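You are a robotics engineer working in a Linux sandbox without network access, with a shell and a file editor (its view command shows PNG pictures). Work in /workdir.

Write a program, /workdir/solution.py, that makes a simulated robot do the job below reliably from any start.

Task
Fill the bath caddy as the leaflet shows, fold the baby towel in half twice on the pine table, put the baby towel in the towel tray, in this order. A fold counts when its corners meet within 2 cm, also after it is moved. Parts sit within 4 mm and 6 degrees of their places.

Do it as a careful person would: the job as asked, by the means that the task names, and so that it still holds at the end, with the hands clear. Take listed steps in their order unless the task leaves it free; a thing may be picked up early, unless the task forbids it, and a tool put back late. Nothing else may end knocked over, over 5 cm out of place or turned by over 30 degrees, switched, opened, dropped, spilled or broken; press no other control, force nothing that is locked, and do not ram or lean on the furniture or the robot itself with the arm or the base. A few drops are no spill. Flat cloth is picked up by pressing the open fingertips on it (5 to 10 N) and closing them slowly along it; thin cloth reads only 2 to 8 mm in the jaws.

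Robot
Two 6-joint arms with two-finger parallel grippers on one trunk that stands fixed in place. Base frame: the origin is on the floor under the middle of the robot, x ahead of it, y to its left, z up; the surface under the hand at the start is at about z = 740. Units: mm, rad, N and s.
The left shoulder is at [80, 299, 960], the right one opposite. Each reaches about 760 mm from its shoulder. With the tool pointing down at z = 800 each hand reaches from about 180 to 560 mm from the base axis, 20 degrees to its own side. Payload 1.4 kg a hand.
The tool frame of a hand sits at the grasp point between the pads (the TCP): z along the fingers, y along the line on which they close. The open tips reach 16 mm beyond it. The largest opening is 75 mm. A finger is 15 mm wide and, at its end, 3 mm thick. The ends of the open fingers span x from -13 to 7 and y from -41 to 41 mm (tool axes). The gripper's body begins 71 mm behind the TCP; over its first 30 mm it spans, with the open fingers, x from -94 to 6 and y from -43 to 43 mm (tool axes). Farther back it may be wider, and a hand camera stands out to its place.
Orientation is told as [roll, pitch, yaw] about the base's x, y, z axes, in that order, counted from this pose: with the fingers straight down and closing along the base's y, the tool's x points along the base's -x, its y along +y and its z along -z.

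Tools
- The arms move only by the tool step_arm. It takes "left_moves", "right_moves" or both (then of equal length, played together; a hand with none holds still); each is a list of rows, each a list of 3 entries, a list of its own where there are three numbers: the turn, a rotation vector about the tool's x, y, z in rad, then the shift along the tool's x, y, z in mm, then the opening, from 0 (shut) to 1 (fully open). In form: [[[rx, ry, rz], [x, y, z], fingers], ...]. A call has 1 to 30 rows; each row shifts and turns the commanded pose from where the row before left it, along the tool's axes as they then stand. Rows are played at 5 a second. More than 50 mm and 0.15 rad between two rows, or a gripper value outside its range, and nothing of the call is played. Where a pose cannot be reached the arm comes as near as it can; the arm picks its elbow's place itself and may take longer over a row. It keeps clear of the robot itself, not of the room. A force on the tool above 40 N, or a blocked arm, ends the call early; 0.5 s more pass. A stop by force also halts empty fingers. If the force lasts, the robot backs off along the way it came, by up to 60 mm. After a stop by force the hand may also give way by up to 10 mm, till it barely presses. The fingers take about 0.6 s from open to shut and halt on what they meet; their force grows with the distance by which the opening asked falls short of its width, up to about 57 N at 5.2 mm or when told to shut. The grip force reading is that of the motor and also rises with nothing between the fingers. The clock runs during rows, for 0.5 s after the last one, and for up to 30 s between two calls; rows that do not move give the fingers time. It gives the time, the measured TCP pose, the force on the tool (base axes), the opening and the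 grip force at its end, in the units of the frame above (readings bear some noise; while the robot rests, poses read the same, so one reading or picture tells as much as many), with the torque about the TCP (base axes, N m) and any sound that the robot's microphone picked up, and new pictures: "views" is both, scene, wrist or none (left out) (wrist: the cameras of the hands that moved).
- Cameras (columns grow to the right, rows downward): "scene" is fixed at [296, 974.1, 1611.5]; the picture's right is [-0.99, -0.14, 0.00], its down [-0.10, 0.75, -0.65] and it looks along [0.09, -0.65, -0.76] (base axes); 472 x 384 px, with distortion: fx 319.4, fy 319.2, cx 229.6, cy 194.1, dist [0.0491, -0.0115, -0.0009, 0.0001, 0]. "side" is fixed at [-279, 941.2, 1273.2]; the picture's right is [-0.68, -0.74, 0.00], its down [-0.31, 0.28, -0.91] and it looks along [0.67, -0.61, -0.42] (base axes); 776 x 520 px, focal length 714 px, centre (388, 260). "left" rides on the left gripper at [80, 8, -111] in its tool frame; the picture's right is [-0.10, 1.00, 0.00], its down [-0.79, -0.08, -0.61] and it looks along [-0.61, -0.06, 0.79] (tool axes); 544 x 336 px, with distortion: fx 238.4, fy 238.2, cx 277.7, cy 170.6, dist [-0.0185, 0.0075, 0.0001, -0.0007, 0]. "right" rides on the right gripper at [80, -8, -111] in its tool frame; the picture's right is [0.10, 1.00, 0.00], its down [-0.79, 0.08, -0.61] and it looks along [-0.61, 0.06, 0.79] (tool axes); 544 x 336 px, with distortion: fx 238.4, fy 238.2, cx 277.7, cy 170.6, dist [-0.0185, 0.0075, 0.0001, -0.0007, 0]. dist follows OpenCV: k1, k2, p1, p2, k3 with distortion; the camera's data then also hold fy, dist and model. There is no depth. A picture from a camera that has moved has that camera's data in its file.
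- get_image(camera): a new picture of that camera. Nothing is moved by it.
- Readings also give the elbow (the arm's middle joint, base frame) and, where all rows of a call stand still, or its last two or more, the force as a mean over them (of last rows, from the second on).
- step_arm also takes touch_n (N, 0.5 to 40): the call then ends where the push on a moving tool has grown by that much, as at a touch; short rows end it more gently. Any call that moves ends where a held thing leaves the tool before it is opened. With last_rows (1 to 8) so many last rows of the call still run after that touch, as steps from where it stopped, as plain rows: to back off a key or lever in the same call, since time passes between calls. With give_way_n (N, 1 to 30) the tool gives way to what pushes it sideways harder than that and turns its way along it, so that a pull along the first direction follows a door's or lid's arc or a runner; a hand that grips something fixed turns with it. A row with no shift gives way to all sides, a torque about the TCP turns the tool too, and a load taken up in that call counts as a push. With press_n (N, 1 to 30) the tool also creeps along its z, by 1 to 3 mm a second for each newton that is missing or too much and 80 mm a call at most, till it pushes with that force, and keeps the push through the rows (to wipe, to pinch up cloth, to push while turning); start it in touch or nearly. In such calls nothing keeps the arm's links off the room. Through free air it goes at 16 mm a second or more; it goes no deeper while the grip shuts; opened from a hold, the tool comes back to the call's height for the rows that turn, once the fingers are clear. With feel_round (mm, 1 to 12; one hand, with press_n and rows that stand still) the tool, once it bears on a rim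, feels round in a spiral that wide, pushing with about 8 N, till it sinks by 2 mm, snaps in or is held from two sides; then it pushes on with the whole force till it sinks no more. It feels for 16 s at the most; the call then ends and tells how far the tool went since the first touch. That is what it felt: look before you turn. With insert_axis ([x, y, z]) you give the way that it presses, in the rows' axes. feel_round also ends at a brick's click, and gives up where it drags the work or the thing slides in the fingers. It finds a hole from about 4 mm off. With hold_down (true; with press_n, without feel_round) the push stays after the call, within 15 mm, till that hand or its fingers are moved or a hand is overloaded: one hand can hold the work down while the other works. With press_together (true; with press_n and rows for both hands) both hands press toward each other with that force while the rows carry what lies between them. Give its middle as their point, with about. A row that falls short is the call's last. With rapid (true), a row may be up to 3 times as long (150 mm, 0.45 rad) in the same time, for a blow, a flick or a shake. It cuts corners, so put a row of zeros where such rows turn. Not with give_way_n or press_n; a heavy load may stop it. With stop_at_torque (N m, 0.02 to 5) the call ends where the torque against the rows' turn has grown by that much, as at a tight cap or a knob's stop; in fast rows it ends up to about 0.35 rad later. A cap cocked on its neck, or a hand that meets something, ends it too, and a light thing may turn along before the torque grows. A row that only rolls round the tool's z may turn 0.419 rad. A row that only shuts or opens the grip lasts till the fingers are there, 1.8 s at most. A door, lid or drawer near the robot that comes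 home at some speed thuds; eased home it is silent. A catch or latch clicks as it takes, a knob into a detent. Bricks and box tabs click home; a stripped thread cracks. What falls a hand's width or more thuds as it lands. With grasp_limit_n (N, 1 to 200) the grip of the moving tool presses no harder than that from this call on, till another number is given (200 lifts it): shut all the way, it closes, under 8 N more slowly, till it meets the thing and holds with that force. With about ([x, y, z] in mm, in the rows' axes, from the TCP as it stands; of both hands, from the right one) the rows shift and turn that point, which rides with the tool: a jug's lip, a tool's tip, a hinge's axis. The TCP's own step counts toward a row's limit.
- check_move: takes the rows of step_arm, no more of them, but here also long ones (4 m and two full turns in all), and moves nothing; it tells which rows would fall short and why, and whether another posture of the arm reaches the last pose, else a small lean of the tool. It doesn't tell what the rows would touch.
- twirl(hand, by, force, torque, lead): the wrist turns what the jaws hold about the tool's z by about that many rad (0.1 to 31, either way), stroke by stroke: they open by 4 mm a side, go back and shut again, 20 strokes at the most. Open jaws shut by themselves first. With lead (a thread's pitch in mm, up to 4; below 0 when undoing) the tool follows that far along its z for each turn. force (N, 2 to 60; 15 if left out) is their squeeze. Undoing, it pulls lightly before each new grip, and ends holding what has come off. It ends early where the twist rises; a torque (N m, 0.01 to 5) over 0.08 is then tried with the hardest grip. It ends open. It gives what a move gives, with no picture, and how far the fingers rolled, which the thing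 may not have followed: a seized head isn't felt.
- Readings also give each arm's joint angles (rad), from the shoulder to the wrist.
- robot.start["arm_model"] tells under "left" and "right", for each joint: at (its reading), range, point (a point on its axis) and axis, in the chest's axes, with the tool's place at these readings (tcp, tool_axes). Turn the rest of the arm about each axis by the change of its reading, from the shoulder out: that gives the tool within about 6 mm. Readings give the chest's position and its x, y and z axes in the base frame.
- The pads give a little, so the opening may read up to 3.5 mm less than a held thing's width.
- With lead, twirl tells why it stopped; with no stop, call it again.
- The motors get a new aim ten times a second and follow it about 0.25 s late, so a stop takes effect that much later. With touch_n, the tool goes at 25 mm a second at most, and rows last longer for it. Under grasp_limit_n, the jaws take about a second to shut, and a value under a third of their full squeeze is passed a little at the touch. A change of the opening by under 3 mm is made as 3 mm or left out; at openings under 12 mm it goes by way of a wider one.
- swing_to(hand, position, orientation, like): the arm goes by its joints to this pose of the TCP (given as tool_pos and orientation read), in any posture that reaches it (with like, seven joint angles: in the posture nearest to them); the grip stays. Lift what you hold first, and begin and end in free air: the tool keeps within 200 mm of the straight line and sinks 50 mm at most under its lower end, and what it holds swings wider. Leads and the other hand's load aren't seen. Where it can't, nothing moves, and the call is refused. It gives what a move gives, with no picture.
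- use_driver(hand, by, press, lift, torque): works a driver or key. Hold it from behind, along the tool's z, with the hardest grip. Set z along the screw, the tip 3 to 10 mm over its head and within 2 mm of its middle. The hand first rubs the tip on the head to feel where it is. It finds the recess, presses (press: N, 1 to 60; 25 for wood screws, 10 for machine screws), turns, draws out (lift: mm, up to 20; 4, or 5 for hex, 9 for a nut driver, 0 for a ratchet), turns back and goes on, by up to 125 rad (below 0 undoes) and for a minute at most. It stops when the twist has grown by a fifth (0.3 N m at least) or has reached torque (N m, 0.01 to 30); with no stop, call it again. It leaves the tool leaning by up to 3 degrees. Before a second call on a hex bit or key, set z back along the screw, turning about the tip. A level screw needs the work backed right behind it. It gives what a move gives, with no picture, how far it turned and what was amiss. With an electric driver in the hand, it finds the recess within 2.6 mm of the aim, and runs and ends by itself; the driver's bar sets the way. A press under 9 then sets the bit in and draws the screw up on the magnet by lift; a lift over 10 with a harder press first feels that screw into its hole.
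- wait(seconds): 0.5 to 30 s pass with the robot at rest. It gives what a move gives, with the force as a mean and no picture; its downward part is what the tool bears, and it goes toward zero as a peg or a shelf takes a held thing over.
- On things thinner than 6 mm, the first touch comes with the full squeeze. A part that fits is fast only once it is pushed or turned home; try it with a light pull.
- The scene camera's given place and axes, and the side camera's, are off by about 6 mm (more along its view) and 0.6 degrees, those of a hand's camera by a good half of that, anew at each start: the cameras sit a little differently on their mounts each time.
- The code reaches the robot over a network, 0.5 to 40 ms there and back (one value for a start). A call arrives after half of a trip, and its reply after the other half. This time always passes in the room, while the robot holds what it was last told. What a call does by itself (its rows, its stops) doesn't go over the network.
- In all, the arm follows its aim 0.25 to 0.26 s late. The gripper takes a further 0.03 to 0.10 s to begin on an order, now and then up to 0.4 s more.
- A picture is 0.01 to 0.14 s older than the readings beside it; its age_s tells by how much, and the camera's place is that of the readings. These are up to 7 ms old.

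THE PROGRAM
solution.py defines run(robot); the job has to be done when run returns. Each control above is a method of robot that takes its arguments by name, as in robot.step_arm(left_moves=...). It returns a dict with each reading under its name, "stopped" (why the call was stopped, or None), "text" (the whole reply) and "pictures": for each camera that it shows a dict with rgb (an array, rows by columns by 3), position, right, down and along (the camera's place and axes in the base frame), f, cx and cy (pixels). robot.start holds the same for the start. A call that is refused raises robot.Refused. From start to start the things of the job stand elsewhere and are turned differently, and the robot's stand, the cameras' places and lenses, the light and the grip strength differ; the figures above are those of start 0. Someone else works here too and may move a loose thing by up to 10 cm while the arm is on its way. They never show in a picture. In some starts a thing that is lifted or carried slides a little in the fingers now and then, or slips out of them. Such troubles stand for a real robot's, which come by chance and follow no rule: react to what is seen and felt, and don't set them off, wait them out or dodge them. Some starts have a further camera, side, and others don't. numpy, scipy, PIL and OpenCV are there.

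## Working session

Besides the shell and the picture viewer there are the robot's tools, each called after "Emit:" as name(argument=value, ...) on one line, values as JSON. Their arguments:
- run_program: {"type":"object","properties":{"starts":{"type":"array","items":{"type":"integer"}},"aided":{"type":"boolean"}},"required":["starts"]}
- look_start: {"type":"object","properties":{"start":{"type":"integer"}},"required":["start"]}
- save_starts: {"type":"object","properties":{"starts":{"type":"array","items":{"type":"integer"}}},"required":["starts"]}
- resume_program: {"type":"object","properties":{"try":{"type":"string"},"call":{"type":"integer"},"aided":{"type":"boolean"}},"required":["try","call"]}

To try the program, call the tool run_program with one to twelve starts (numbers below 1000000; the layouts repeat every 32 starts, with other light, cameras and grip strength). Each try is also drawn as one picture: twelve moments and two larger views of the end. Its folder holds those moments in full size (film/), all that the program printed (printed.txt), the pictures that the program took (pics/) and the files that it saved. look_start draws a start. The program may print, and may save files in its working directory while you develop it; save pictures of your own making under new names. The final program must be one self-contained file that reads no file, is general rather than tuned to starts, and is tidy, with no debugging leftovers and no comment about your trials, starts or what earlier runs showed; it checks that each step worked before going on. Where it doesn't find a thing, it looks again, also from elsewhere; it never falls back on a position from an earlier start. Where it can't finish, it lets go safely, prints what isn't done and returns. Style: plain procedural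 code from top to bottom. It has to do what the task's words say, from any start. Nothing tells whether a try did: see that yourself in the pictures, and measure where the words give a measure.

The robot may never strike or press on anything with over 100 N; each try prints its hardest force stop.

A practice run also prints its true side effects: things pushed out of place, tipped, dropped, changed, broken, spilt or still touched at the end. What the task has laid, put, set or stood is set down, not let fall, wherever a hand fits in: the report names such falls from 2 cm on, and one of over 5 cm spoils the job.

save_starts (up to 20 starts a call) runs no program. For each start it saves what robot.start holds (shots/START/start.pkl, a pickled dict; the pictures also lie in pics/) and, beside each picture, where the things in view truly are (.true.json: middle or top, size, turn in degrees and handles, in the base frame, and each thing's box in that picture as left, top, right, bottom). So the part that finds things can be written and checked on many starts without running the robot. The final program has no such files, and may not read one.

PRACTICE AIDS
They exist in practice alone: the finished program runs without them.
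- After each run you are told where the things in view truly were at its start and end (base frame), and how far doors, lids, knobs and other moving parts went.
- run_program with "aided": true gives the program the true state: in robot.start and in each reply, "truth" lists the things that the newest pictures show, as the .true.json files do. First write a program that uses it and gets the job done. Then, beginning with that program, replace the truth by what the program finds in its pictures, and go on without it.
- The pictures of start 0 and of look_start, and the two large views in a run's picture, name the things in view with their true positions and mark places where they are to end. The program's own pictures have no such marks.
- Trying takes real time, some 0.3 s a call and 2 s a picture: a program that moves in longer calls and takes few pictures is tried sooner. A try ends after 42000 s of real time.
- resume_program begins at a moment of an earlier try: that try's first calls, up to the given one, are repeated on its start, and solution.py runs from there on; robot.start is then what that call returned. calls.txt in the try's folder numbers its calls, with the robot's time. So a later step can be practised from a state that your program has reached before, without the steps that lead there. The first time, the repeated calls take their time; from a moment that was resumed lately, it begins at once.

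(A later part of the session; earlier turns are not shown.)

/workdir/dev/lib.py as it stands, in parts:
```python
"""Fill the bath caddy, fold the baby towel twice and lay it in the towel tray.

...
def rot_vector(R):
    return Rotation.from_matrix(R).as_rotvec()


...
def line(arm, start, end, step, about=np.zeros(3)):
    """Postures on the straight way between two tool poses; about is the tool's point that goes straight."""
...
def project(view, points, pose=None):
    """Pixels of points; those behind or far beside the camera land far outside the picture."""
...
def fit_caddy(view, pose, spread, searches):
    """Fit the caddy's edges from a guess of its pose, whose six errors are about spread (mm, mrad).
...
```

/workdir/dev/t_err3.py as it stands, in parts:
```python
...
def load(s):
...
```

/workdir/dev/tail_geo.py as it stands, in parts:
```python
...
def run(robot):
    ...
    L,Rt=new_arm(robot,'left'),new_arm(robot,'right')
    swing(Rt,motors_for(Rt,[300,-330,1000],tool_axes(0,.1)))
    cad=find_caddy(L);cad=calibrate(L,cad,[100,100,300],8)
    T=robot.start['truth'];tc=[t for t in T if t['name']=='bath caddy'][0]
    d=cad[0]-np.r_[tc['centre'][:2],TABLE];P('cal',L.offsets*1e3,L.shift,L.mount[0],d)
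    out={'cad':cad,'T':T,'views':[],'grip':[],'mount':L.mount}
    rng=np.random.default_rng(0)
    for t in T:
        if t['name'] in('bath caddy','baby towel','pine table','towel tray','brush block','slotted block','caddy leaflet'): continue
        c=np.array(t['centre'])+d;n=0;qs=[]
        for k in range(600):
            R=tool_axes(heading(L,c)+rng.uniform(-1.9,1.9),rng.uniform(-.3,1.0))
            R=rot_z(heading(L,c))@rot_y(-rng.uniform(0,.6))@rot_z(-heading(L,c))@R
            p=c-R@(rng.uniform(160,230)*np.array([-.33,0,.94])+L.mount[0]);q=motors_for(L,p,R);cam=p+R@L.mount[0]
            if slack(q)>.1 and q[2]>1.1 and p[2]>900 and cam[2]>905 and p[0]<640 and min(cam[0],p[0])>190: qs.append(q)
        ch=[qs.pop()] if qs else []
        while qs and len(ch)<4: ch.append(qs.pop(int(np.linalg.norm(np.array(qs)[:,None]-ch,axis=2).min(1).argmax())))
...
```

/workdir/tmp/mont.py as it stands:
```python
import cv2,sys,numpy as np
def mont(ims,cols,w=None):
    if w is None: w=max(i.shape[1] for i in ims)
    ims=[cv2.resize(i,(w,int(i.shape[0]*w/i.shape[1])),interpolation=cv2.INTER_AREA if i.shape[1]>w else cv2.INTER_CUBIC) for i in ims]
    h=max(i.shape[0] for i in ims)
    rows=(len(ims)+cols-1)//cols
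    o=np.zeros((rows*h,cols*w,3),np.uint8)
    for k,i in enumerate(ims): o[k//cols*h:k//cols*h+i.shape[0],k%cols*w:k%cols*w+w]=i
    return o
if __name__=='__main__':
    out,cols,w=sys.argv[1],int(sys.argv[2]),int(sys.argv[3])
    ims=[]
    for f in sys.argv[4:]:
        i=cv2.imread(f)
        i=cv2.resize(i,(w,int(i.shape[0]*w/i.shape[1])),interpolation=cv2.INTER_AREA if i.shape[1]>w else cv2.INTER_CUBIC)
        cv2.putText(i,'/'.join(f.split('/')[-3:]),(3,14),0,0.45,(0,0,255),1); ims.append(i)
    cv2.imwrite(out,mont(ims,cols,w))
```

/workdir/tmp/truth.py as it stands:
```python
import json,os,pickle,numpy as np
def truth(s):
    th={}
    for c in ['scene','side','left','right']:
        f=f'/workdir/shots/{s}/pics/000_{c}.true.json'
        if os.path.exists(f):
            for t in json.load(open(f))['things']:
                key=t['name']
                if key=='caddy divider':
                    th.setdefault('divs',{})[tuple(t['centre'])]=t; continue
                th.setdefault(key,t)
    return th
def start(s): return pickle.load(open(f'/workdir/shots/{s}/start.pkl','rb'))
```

```bash
cd /workdir
cat > tmp/t5.py <<'EOF'
import sys;sys.path[:0]=['tmp','dev']
from truth import *
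import cv2
np.set_printoptions(precision=0,suppress=True,linewidth=250)
names=['bath caddy','bath foam bottle','shampoo bottle','body milk bottle','massage oil bottle','baby soap','cream jar','little duck','baby hairbrush','bath thermometer','slotted block','caddy leaflet']
T=[truth(s) for s in range(32)]
for n in names:
    r=[np.hypot(t[n]['centre'][0]-60,t[n]['centre'][1]-300) if n in t else -1 for t in T];print(n[:12].ljust(12),np.array(r).astype(int))
col={'bath foam bottle':(0,220,220),'shampoo bottle':(255,0,0),'body milk bottle':(180,100,255),'massage oil bottle':(0,160,0),'cream jar':(0,0,255),'little duck':(0,160,255),'baby soap':(220,130,200)}
ims=[]
for s,t in enumerate(T):
    im=np.full((400,520,3),255,np.uint8)
    px=lambda p:(int((880-p[1])/2.7),int((1000-p[0])/2.7))
    def box(c,sz,yaw,color):
        a=np.radians(yaw);R=np.array([[np.cos(a),-np.sin(a)],[np.sin(a),np.cos(a)]])
        cv2.polylines(im,[np.array([px(np.array(c[:2])+R@np.array([i*sz[0]/2,j*sz[1]/2])) for i,j in[(1,1),(1,-1),(-1,-1),(-1,1)]])],True,color,1)
        cv2.line(im,px(c),px(np.array(c[:2])+R@[sz[0]/2,0]),color,1)
    for n,o in t.items():
        if n=='divs':
            for d in o.values(): box(d['centre'],d['size'],d['yaw'],(150,150,0))
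        elif 'corners' in o: cv2.polylines(im,[np.array([px(c) for c in o['corners']])],True,(160,0,120),1)
        elif 'bottle' in n or 'jar' in n: cv2.circle(im,px(o['centre']),int(o['size'][0]/5.4),col[n],-1)
        else: box(o.get('centre',o.get('top')),o['size'],o['yaw'],col.get(n,(0,0,0)))
    cv2.circle(im,px((60,300)),int(430/2.7),(200,200,200),1);cv2.circle(im,px((60,-300)),int(430/2.7),(200,200,200),1)
    cv2.putText(im,str(s),(5,20),0,.7,(0,0,255),2);ims.append(im)
from mont import mont
cv2.imwrite('tmp/a.png',mont(ims[:16],4));cv2.imwrite('tmp/b.png',mont(ims[16:],4))
EOF
python3 tmp/t5.py
```

```text
bath caddy   [477 455 404 471 480 409 418 413 563 414 461 548 436 463 403 377 403 459 449 502 477 349 455 395 420 404 408 402 410 392 487 461]
bath foam bo [517 572 522 270 562 587 607 605 631 533 668 464 647 509 487 601 581 545 687 636 400 477 249 553 434 581 532 478 190 444 684 698]
shampoo bott [391 482 572 517 234 495 601 577 690 495 534 666 656 287 539 442 694 459 484 665 502 506 457 552 475 662 366 320 604 578 665 640]
body milk bo [603 335 569 445 447 446 612 608 465 560 580 412 602 487 709 502 537 456 394 393 646 230 601 520 569 514 448 552 480 578 569 590]
massage oil  [495 613 472 266 543 511 527 477 611 239 339 425 553 586 545 541 536 393 323 339 227 571 623 330 500 303 501 554 539 406 404 465]
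baby soap    [508 384 395 301 188 286 397 571 388 217 360 554 429 216 439 597 504 222 439 579 578 396 583 605 288 548 347 568 441 230 512 613]
cream jar    [279 574 301 581 623 496 242 280 681 285 696 288 353 286 391 193 231 183 311 324 296 198 350 271 221 441 616 281 578 456 349 313]
little duck  [251 260 250 425 298 281 287 529 365 498 284 452 328 650 207 209 197 311 242 546 318 525 240 275 244 277 262 194 254 239 426 356]
baby hairbru [244 265 228 282 212 179 217 219 327 244 251 289 165 262 199 192 210 235 143 289 258 156 259 208 179 222 205 216 235 222 258 270]
bath thermom [300 319 290 343 263 241 278 280 386 304 312 347 214 316 261 235 269 288 203 351 315 217 321 266 229 278 256 277 285 272 316 330]
slotted bloc [ -1 281 406 330  -1  -1  -1  -1 449  -1  -1 323  -1 418 451  -1  -1  -1  -1  -1 322  -1 412 400 414  -1  -1 345  -1  -1 318 495]
caddy leafle [-1 -1 -1 -1 -1 -1 -1 -1 -1 -1 -1 -1 -1 -1 -1 -1 -1 -1 -1 -1 -1 -1 -1 -1 -1 -1 -1 -1 -1 -1 -1 -1]
```

View /workdir/tmp/a.png

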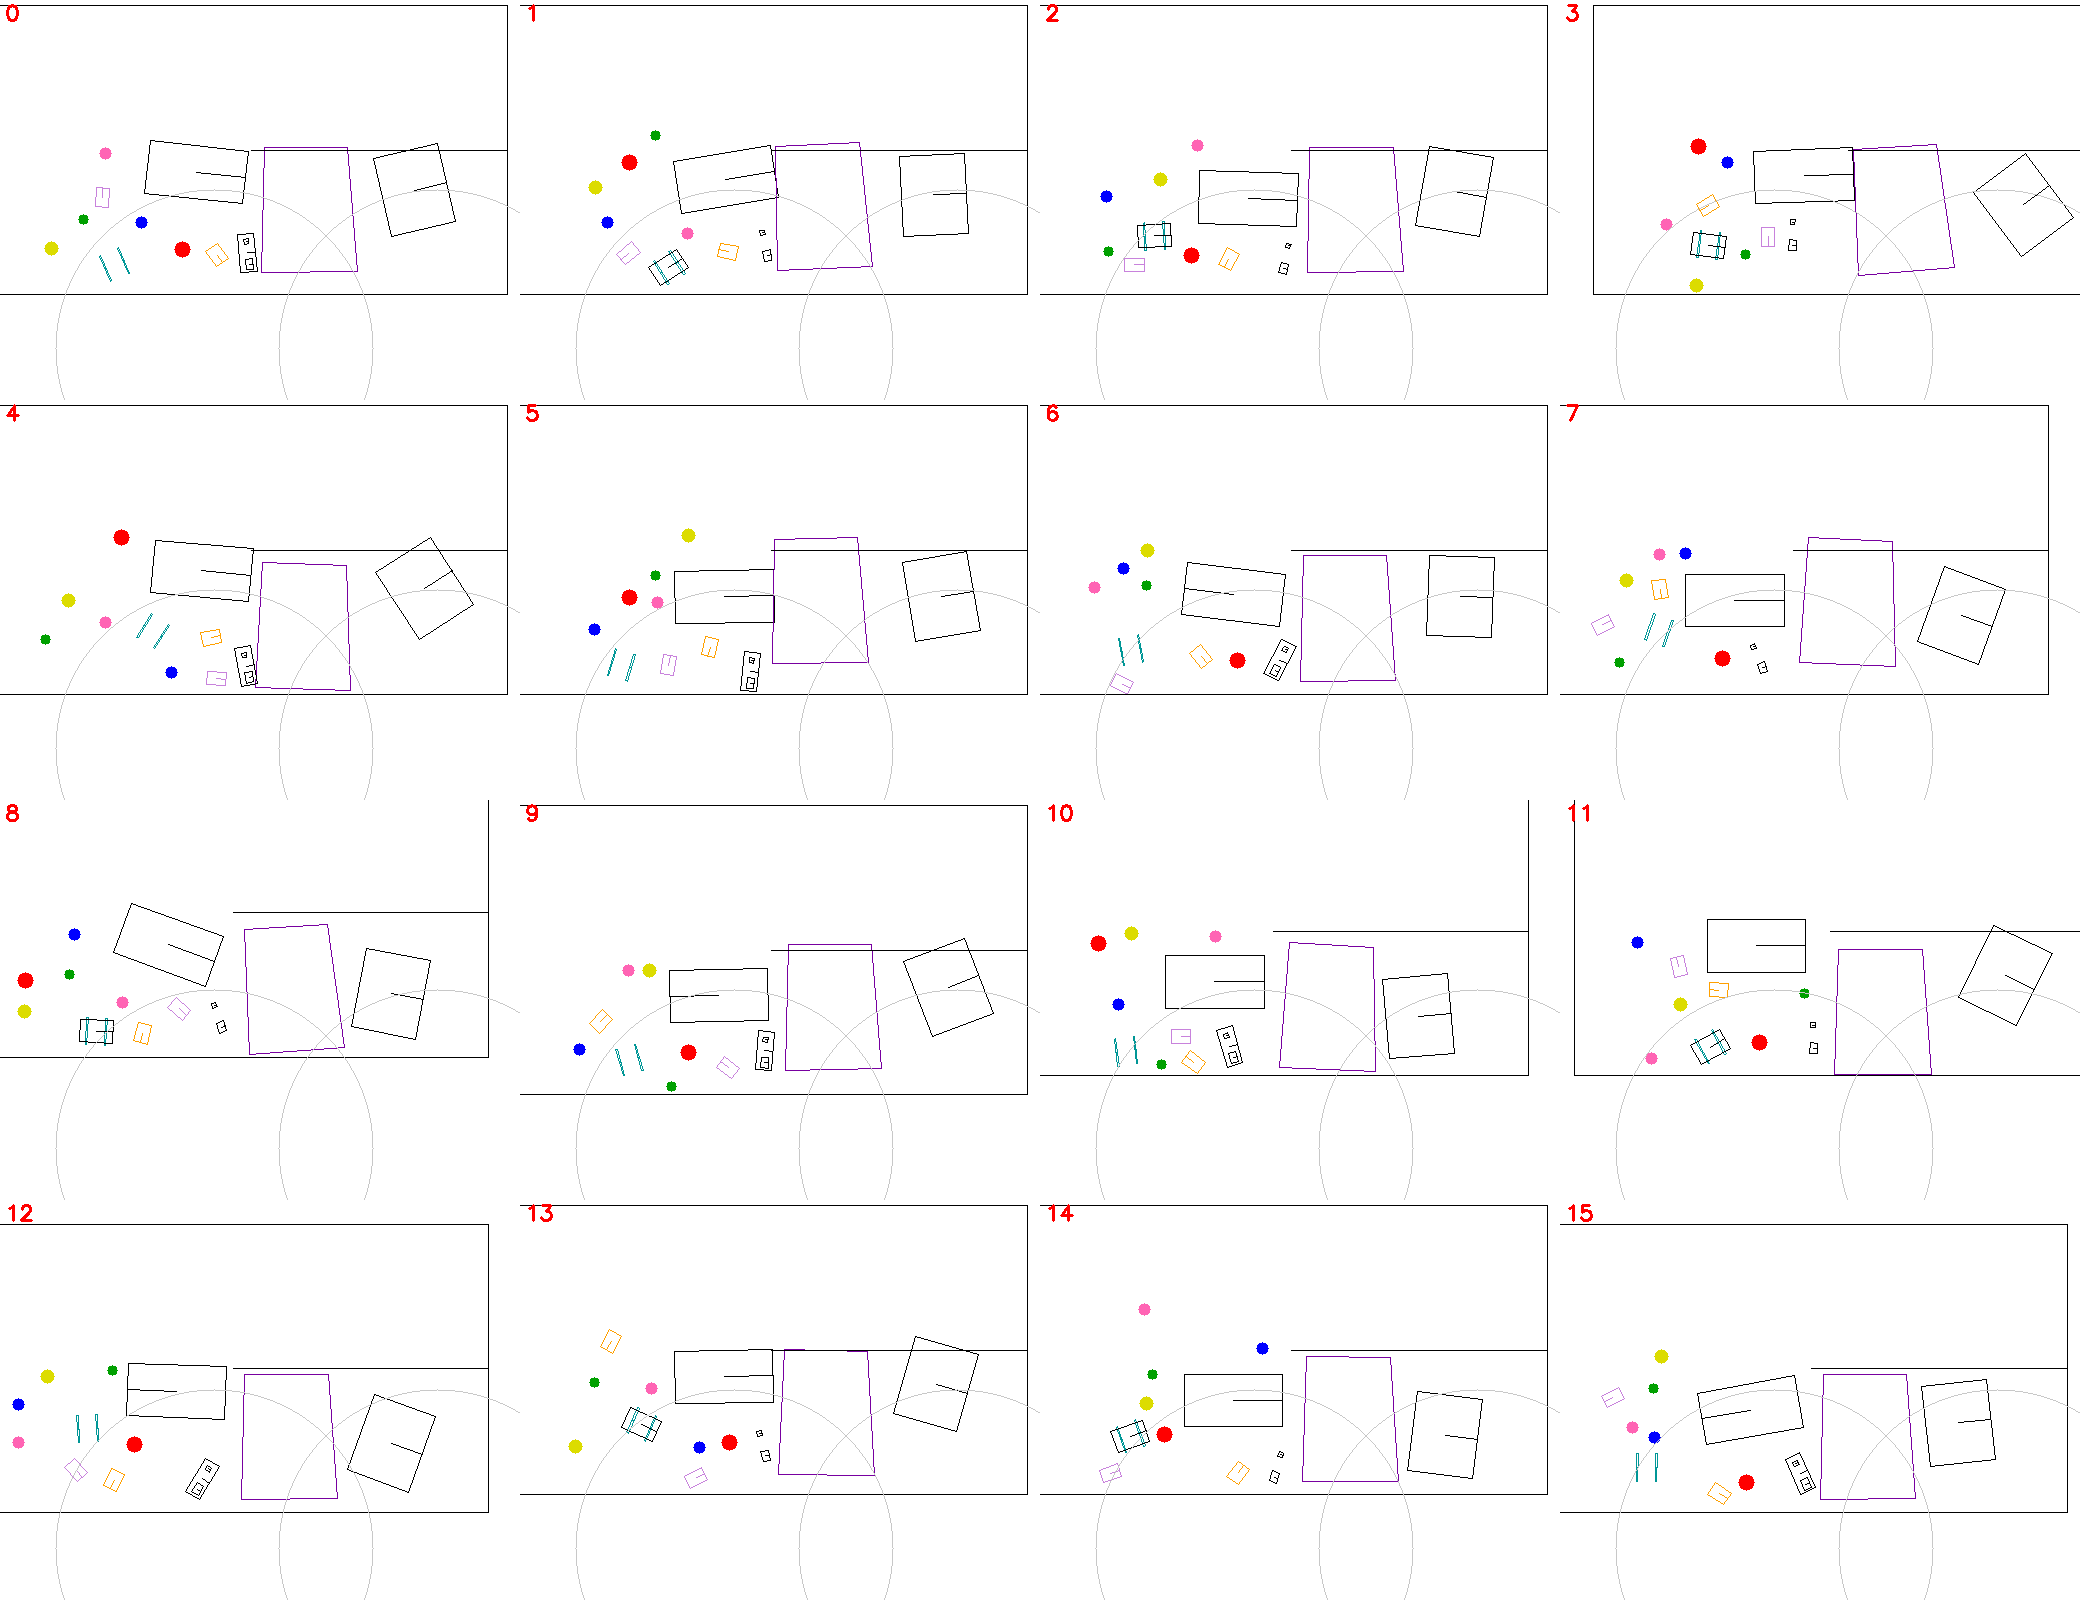

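View /workdir/tmp/b.png

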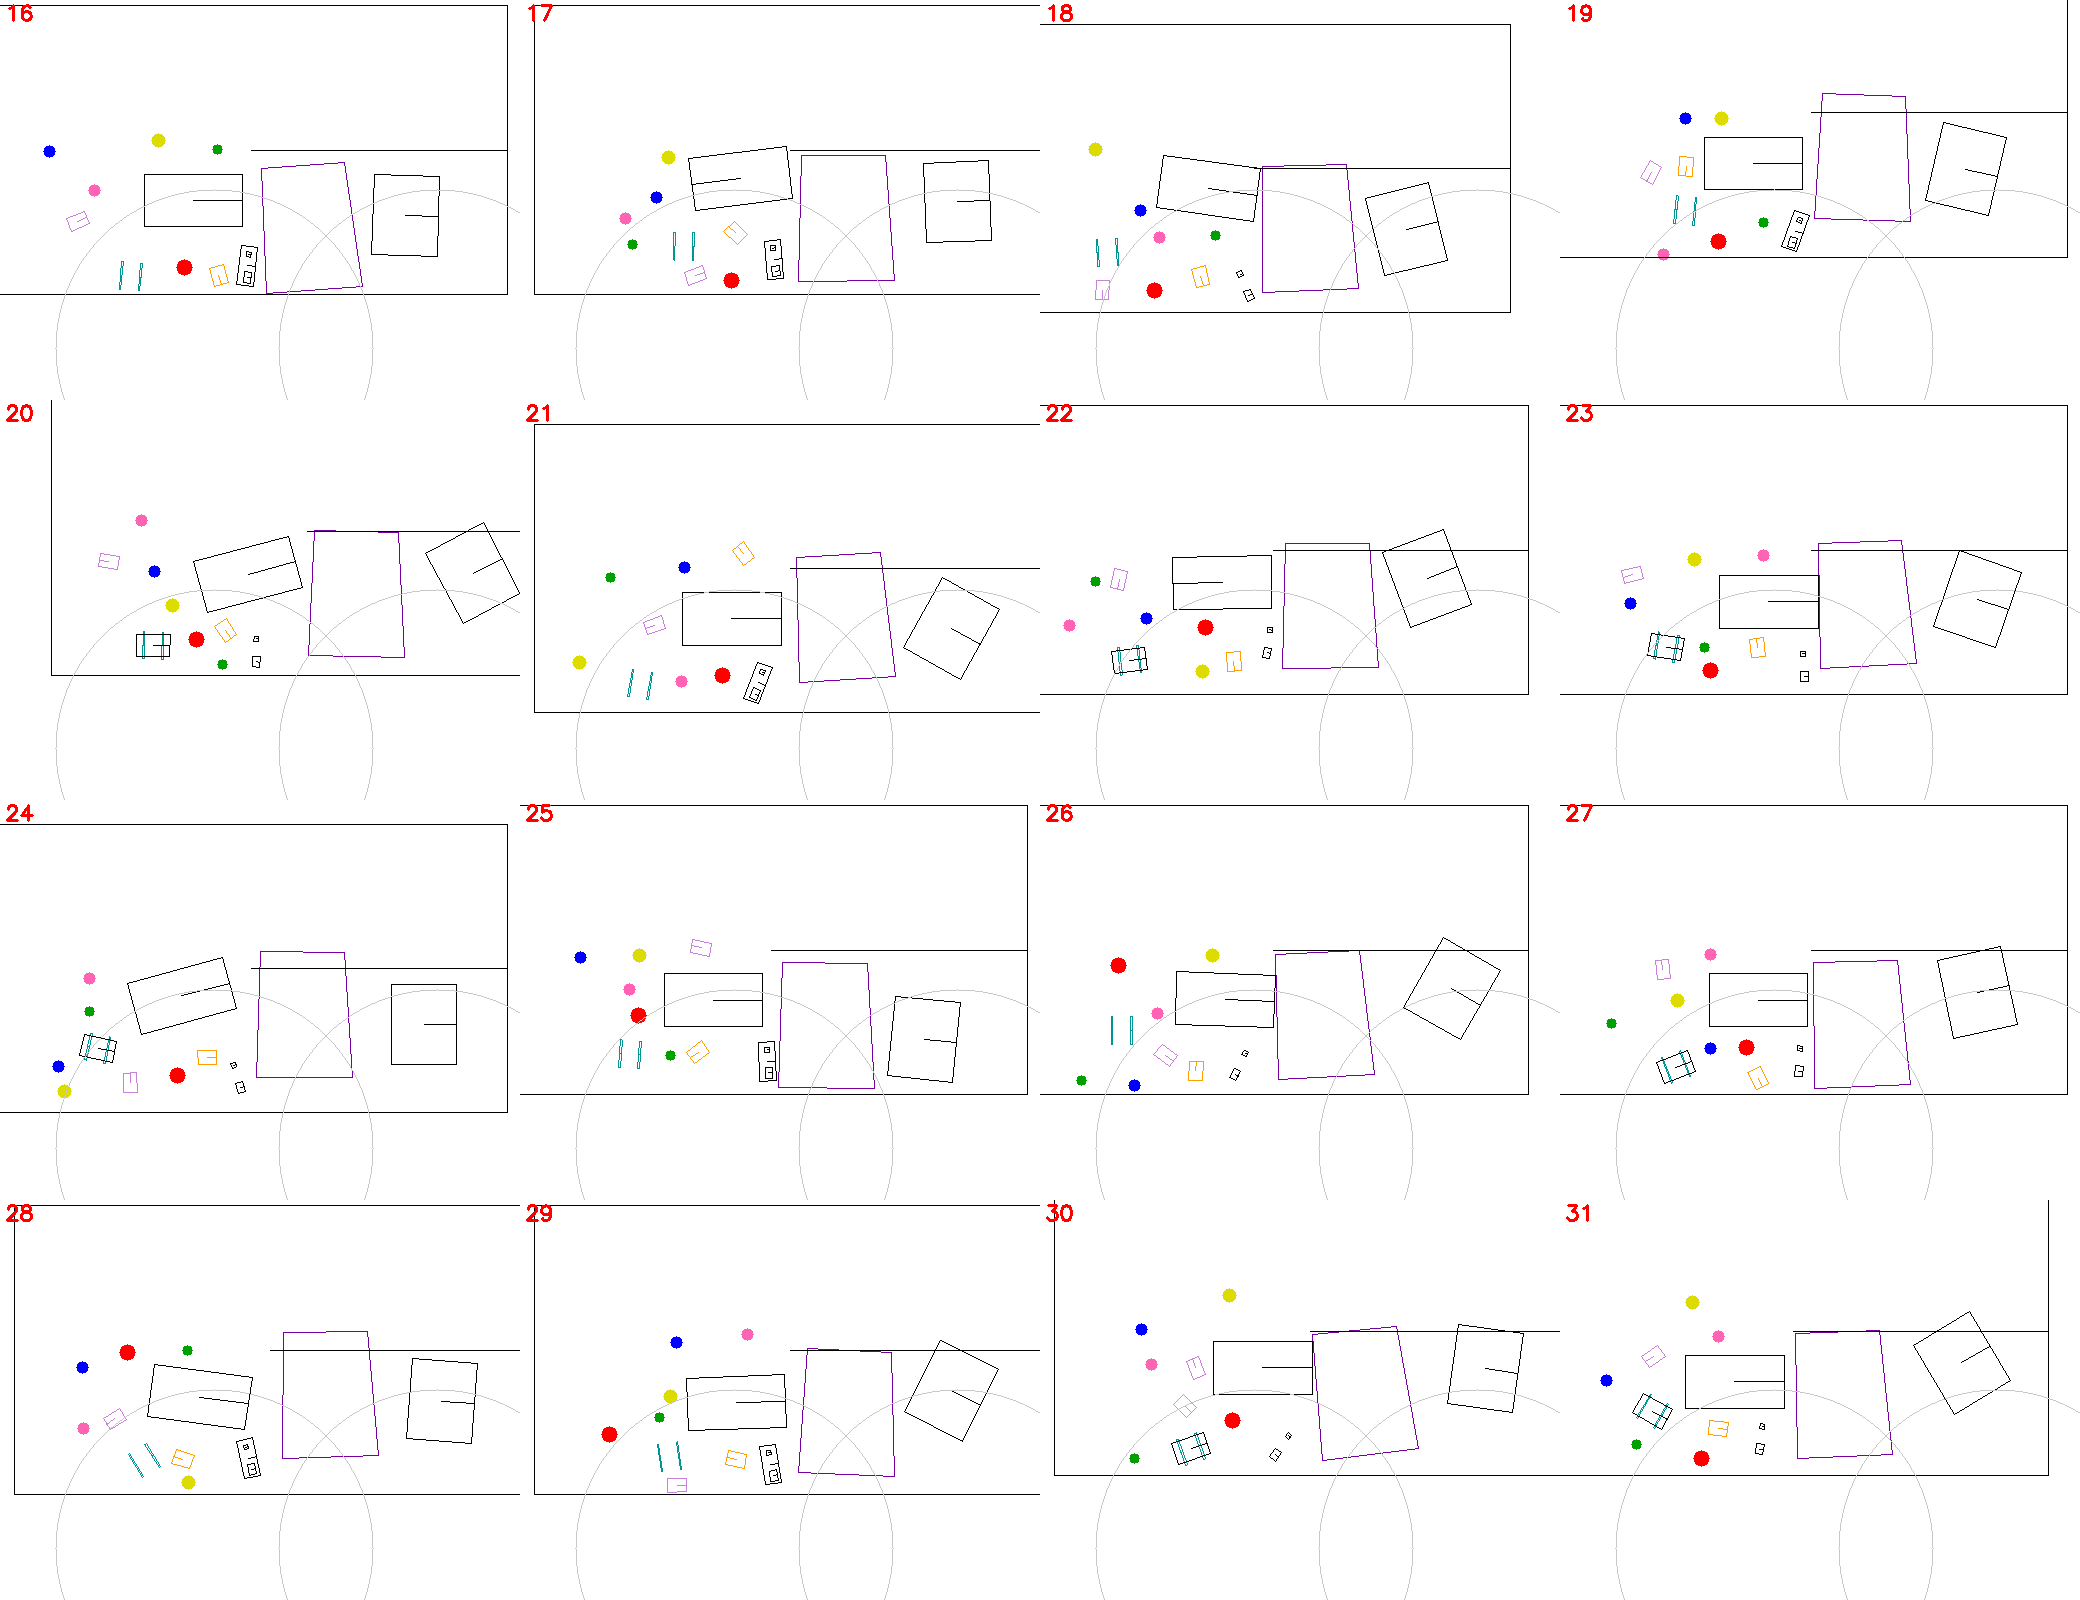

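```bash
cd /workdir/runs/007_start2/pics; python3 /workdir/tmp/mont.py /workdir/tmp/a.png 2 1000 204_side.png 206_side.png 208_side.png 211_side.png 213_side.png 000_side.png; cat 204_side.json; cd /workdir; for s in $(seq 0 39); do [ -f shots/$s/pics/000_side.json ] && python3 -c "
import json;j=json.load(open('shots/$s/pics/000_side.json'));print($s,j['position'],j['along'],j['f'])"; done
```

```text
{"position": [-118.9, 998.3, 1186.2], "right": [-0.7418, -0.6707, 0.0], "down": [-0.2537, 0.2806, -0.9257], "along": [0.6208, -0.6866, -0.3783], "f": 687.6, "cx": 388.0, "cy": 260.0, "age_s": 0.062}0 [-279.0, 941.2, 1273.2] [0.6696, -0.6144, -0.4174] 714.3
1 [-204.7, 951.3, 1177.7] [0.6567, -0.6745, -0.3375] 668.1
2 [-118.9, 998.3, 1186.2] [0.6208, -0.6866, -0.3783] 687.6
3 [255.9, -961.1, 1101.4] [0.1488, 0.9349, -0.3223] 603.0
4 [-242.3, 981.3, 1193.8] [0.653, -0.6563, -0.378] 707.6
5 [226.1, -812.6, 1078.8] [0.2195, 0.9304, -0.2936] 623.6
6 [224.3, -780.7, 1152.3] [0.2172, 0.9011, -0.3753] 575.8
7 [-207.1, 1007.6, 1273.0] [0.5946, -0.6736, -0.4389] 679.4
8 [254.0, -710.8, 1187.0] [0.216, 0.8839, -0.4147] 554.0
9 [166.0, 518.5, 1890.0] [0.2424, -0.213, -0.9465] 407.1
10 [716.0, -668.0, 1236.9] [-0.3069, 0.8558, -0.4164] 656.8
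11 [407.4, -894.1, 1182.0] [0.0466, 0.9125, -0.4064] 556.3
12 [-137.0, 1052.9, 2003.9] [0.3148, -0.4652, -0.8274] 714.3
13 [255.5, 411.1, 1920.2] [0.1941, -0.1322, -0.972] 553.4
14 [403.6, -781.8, 1194.4] [-0.0746, 0.9112, -0.4053] 592.0
15 [629.7, -996.6, 1448.4] [-0.2186, 0.8543, -0.4715] 714.3
16 [791.8, -664.3, 1246.4] [-0.4222, 0.7996, -0.4272] 657.0
17 [-136.8, -1510.5, 1255.7] [0.309, 0.9214, -0.2355] 714.3
18 [763.0, -600.1, 1214.3] [-0.4448, 0.8086, -0.3851] 668.2
19 [528.5, -1131.6, 1352.4] [-0.0463, 0.9181, -0.3937] 714.3
20 [722.3, -1218.2, 1480.6] [-0.2076, 0.8467, -0.49] 714.3
21 [749.1, -710.1, 1351.0] [-0.3928, 0.7505, -0.5315] 611.6
22 [-265.8, -511.8, 1187.0] [0.6169, 0.7075, -0.3449] 648.1
23 [174.7, 391.2, 1925.2] [0.2574, -0.0848, -0.9626] 457.1
24 [800.3, -717.2, 1095.6] [-0.5315, 0.8056, -0.2617] 692.0
25 [565.7, -769.6, 1201.6] [-0.2513, 0.8863, -0.389] 630.0
26 [851.4, -711.4, 1111.9] [-0.4822, 0.8261, -0.2914] 694.9
27 [-233.5, 1008.3, 1216.5] [0.6273, -0.6779, -0.3833] 714.3
28 [676.7, -776.4, 1286.2] [-0.3211, 0.8103, -0.4902] 572.2
29 [895.8, -751.6, 1084.6] [-0.497, 0.8293, -0.2554] 676.7
30 [61.8, -803.3, 1167.6] [0.4249, 0.8278, -0.3665] 620.0
31 [-155.5, 991.4, 1146.7] [0.7028, -0.6405, -0.3094] 714.3
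32 [-325.4, 927.1, 1208.7] [0.7121, -0.6006, -0.3636] 700.8
33 [-17.1, -1083.6, 1118.9] [0.3534, 0.9111, -0.2121] 714.3
34 [153.4, -1124.6, 1155.8] [0.2269, 0.9415, -0.2494] 714.3
35 [225.0, -941.3, 1173.1] [0.1867, 0.8972, -0.4003] 560.8
36 [824.6, -714.3, 1306.3] [-0.4046, 0.7687, -0.4953] 612.5
37 [336.6, -806.6, 1171.5] [0.0819, 0.9129, -0.3999] 564.3
38 [294.9, -786.2, 1174.3] [0.1266, 0.9074, -0.4008] 560.3
39 [-62.4, -1476.7, 1188.6] [0.2721, 0.9421, -0.1962] 714.3
```

View /workdir/tmp/a.png

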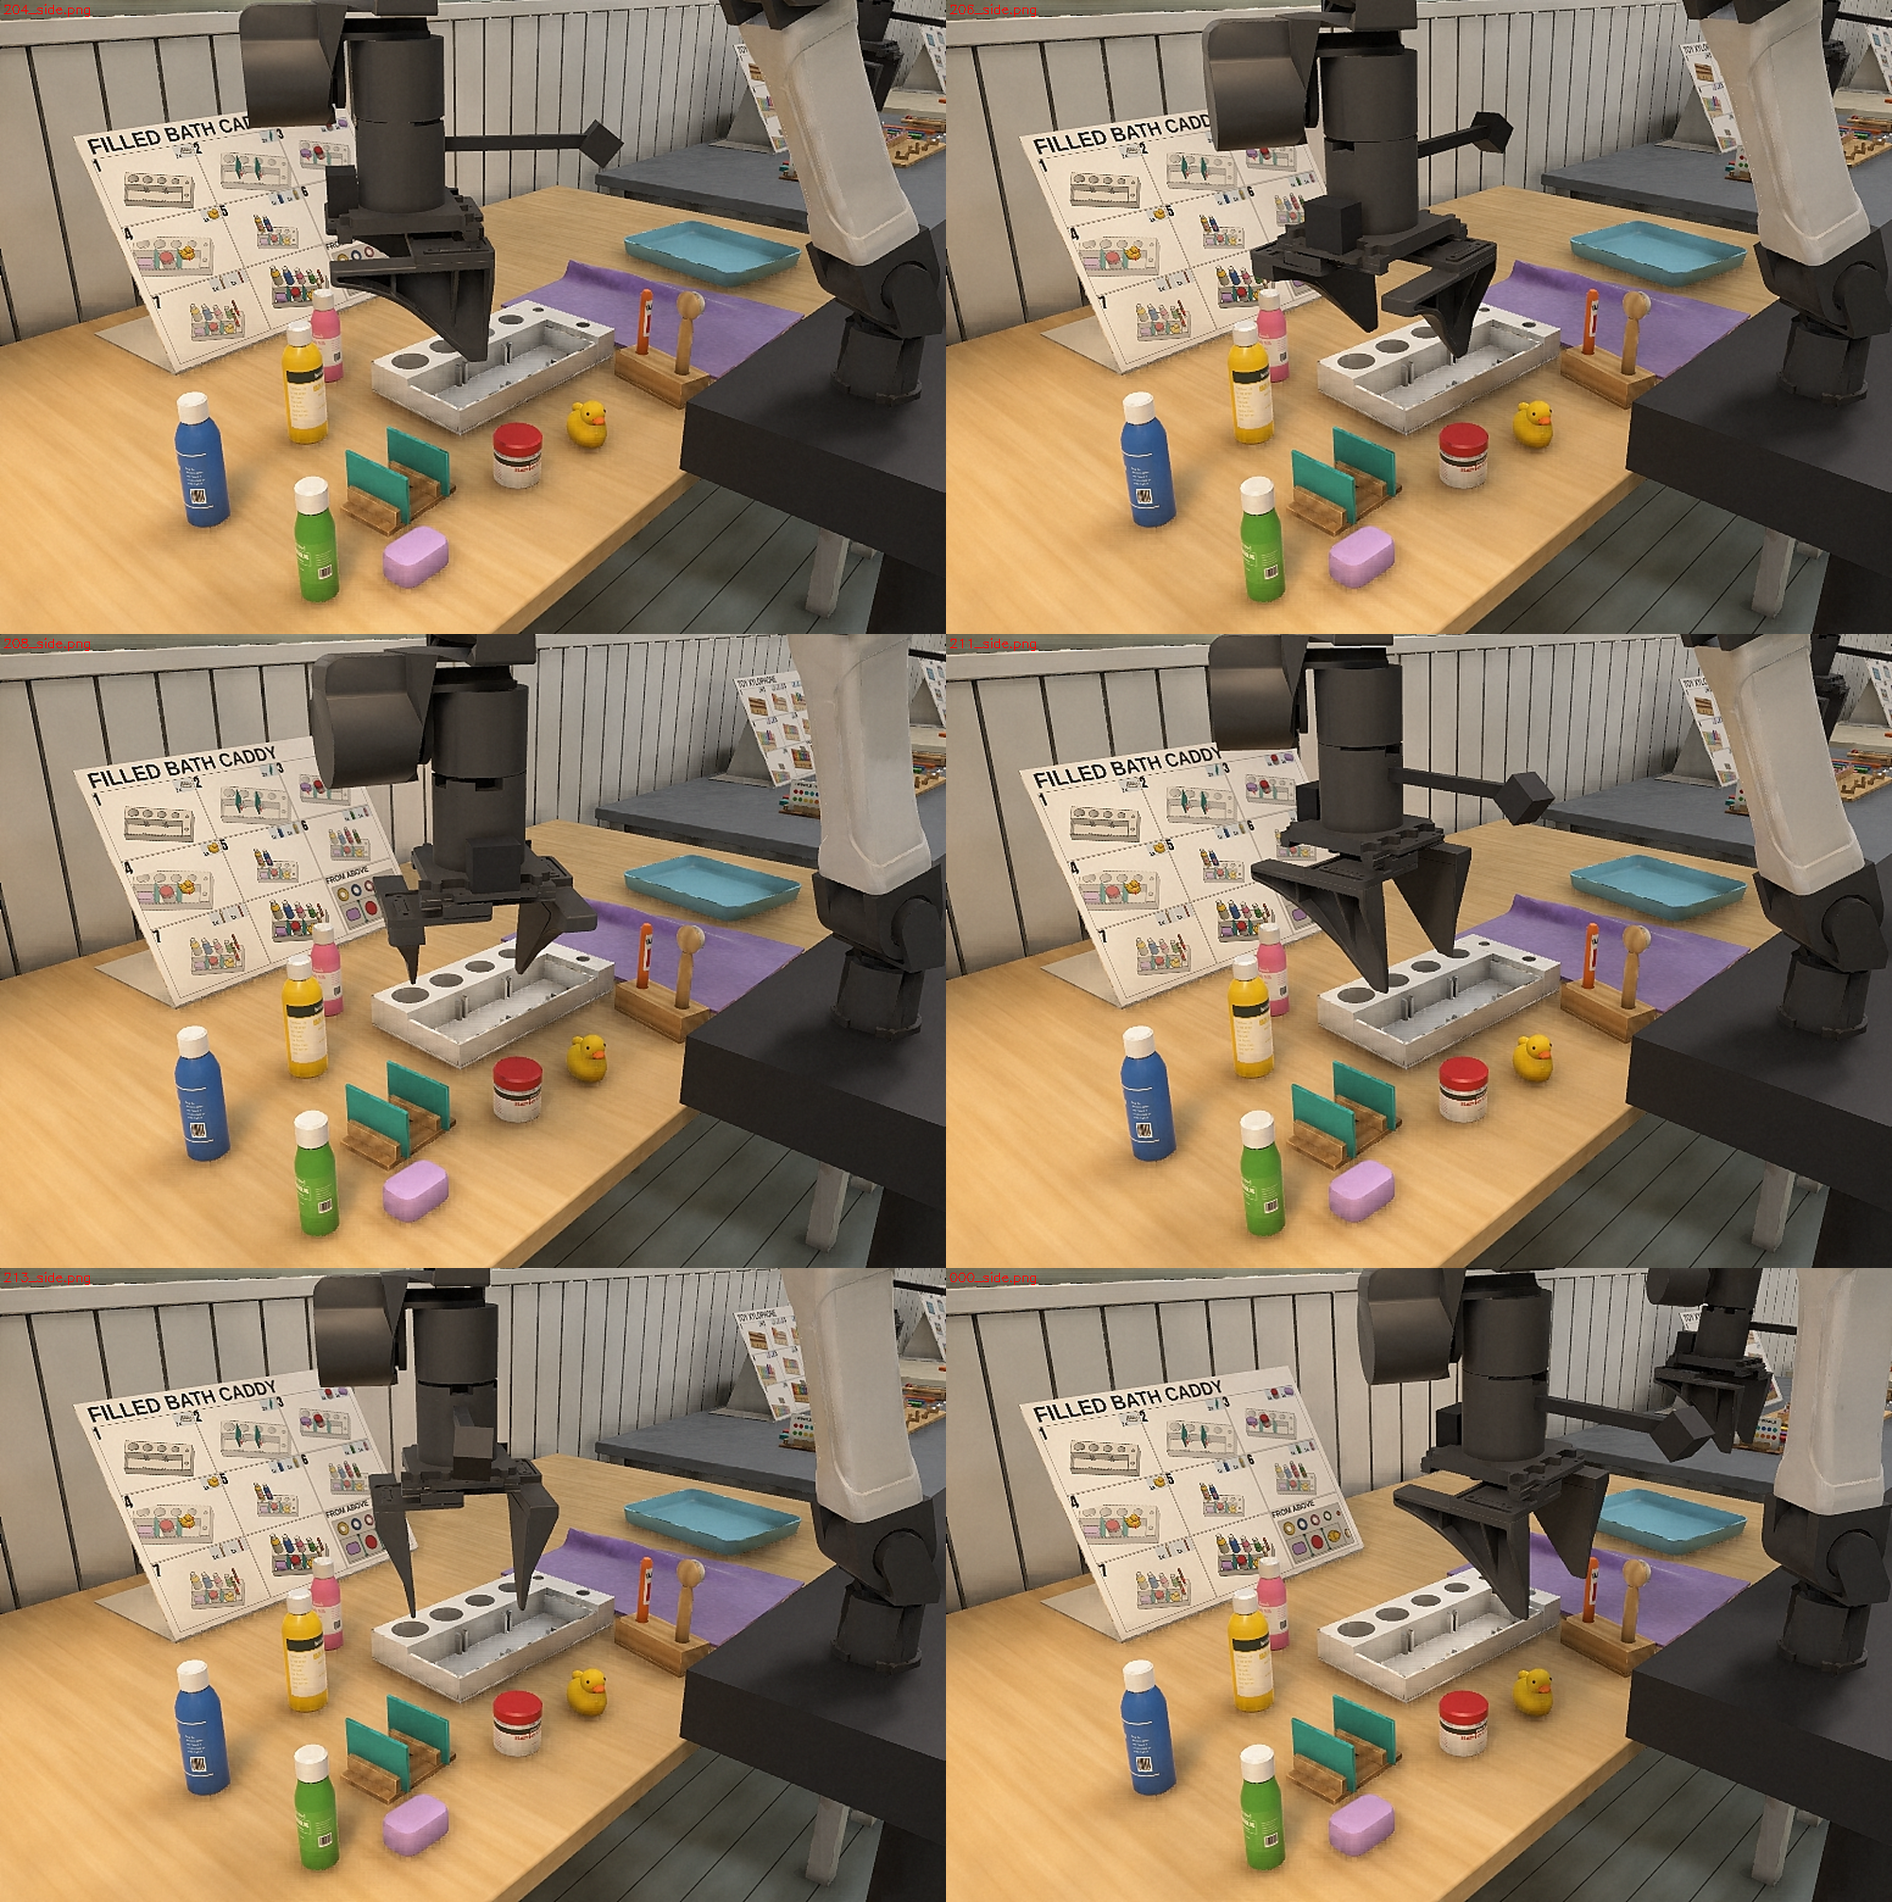

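```bash
cd /workdir; cat > tmp/t6.py <<'EOF'
import sys,pickle;sys.path[:0]=['tmp','dev']
from lib import *
from mont import mont
np.set_printoptions(precision=1,suppress=True,linewidth=250)
D=pickle.load(open('runs/007_start2/log.pkl','rb'));cad=D['cad']
ims=[]
def plane(v,pose,o,a,b,ra,rb,S=4):
    A,B=np.meshgrid(np.arange(ra[0],ra[1],1/S),np.arange(rb[0],rb[1],1/S))
    P=(np.array(o)+A[...,None]*a+B[...,None]*b)@pose[1].T+pose[0]
    im=cv2.remap(v.rgb,*[m.astype(np.float32) for m in np.moveaxis(project(v,P).reshape(*A.shape,2),-1,0)],cv2.INTER_CUBIC)
    im=(255*(im/255.)**.6).astype(np.uint8)[...,::-1].copy()
    for x in range(-300,300,20):
        if ra[0]<=x<ra[1]: cv2.line(im,(int((x-ra[0])*S),0),(int((x-ra[0])*S),9999),(0,0,255) if x==0 else (255,200,0),1);cv2.putText(im,str(x),(int((x-ra[0])*S)+2,12),0,.4,(0,0,255),1)
        if rb[0]<=x<rb[1]: cv2.line(im,(0,int((x-rb[0])*S)),(9999,int((x-rb[0])*S)),(0,0,255) if x==0 else (255,200,0),1);cv2.putText(im,str(x),(2,int((x-rb[0])*S)-2),0,.4,(0,0,255),1)
    return im
if __name__=='__main__':
  v=D['grip'][0][1]
  f=fit_caddy(v,cad,[10,10,10,15,15,15],(12,8,6,4,2,2));print(f[0][0]-cad[0],rot_vector(f[0][1]@cad[1].T)*1e3,f[1:3])
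  X,Y,Z=np.eye(3)
  for k,(o,a,ra) in [(0,([0,39,0],X,(-150,110))),(0,([0,0,0],X,(-150,110))),(4,([3,0,0],Y,(-130,130))),(2,([-60,0,0],Y,(-130,130)))]:
    pose,v=D['grip'][k];v=Record(**vars(v));v.p=v.p-(f[0][0]-cad[0])
    print((v.p-pose[0])@pose[1])
    ims.append(plane(v,pose,o,a,Z,ra,(-220,30),3.5))
  cv2.imwrite('tmp/a.png',mont(ims,2))
EOF
python3 tmp/t6.py
```

```text
[-4.9 -2.9  6.5] [-4.5 -0.  10.6] (np.float64(0.8024691358024691), 195)
[ -84.9  543.2 -220. ]
[ -84.9  543.2 -220. ]
[ 543.9   66.7 -226. ]
[-541.3  -94.5 -227.6]
```

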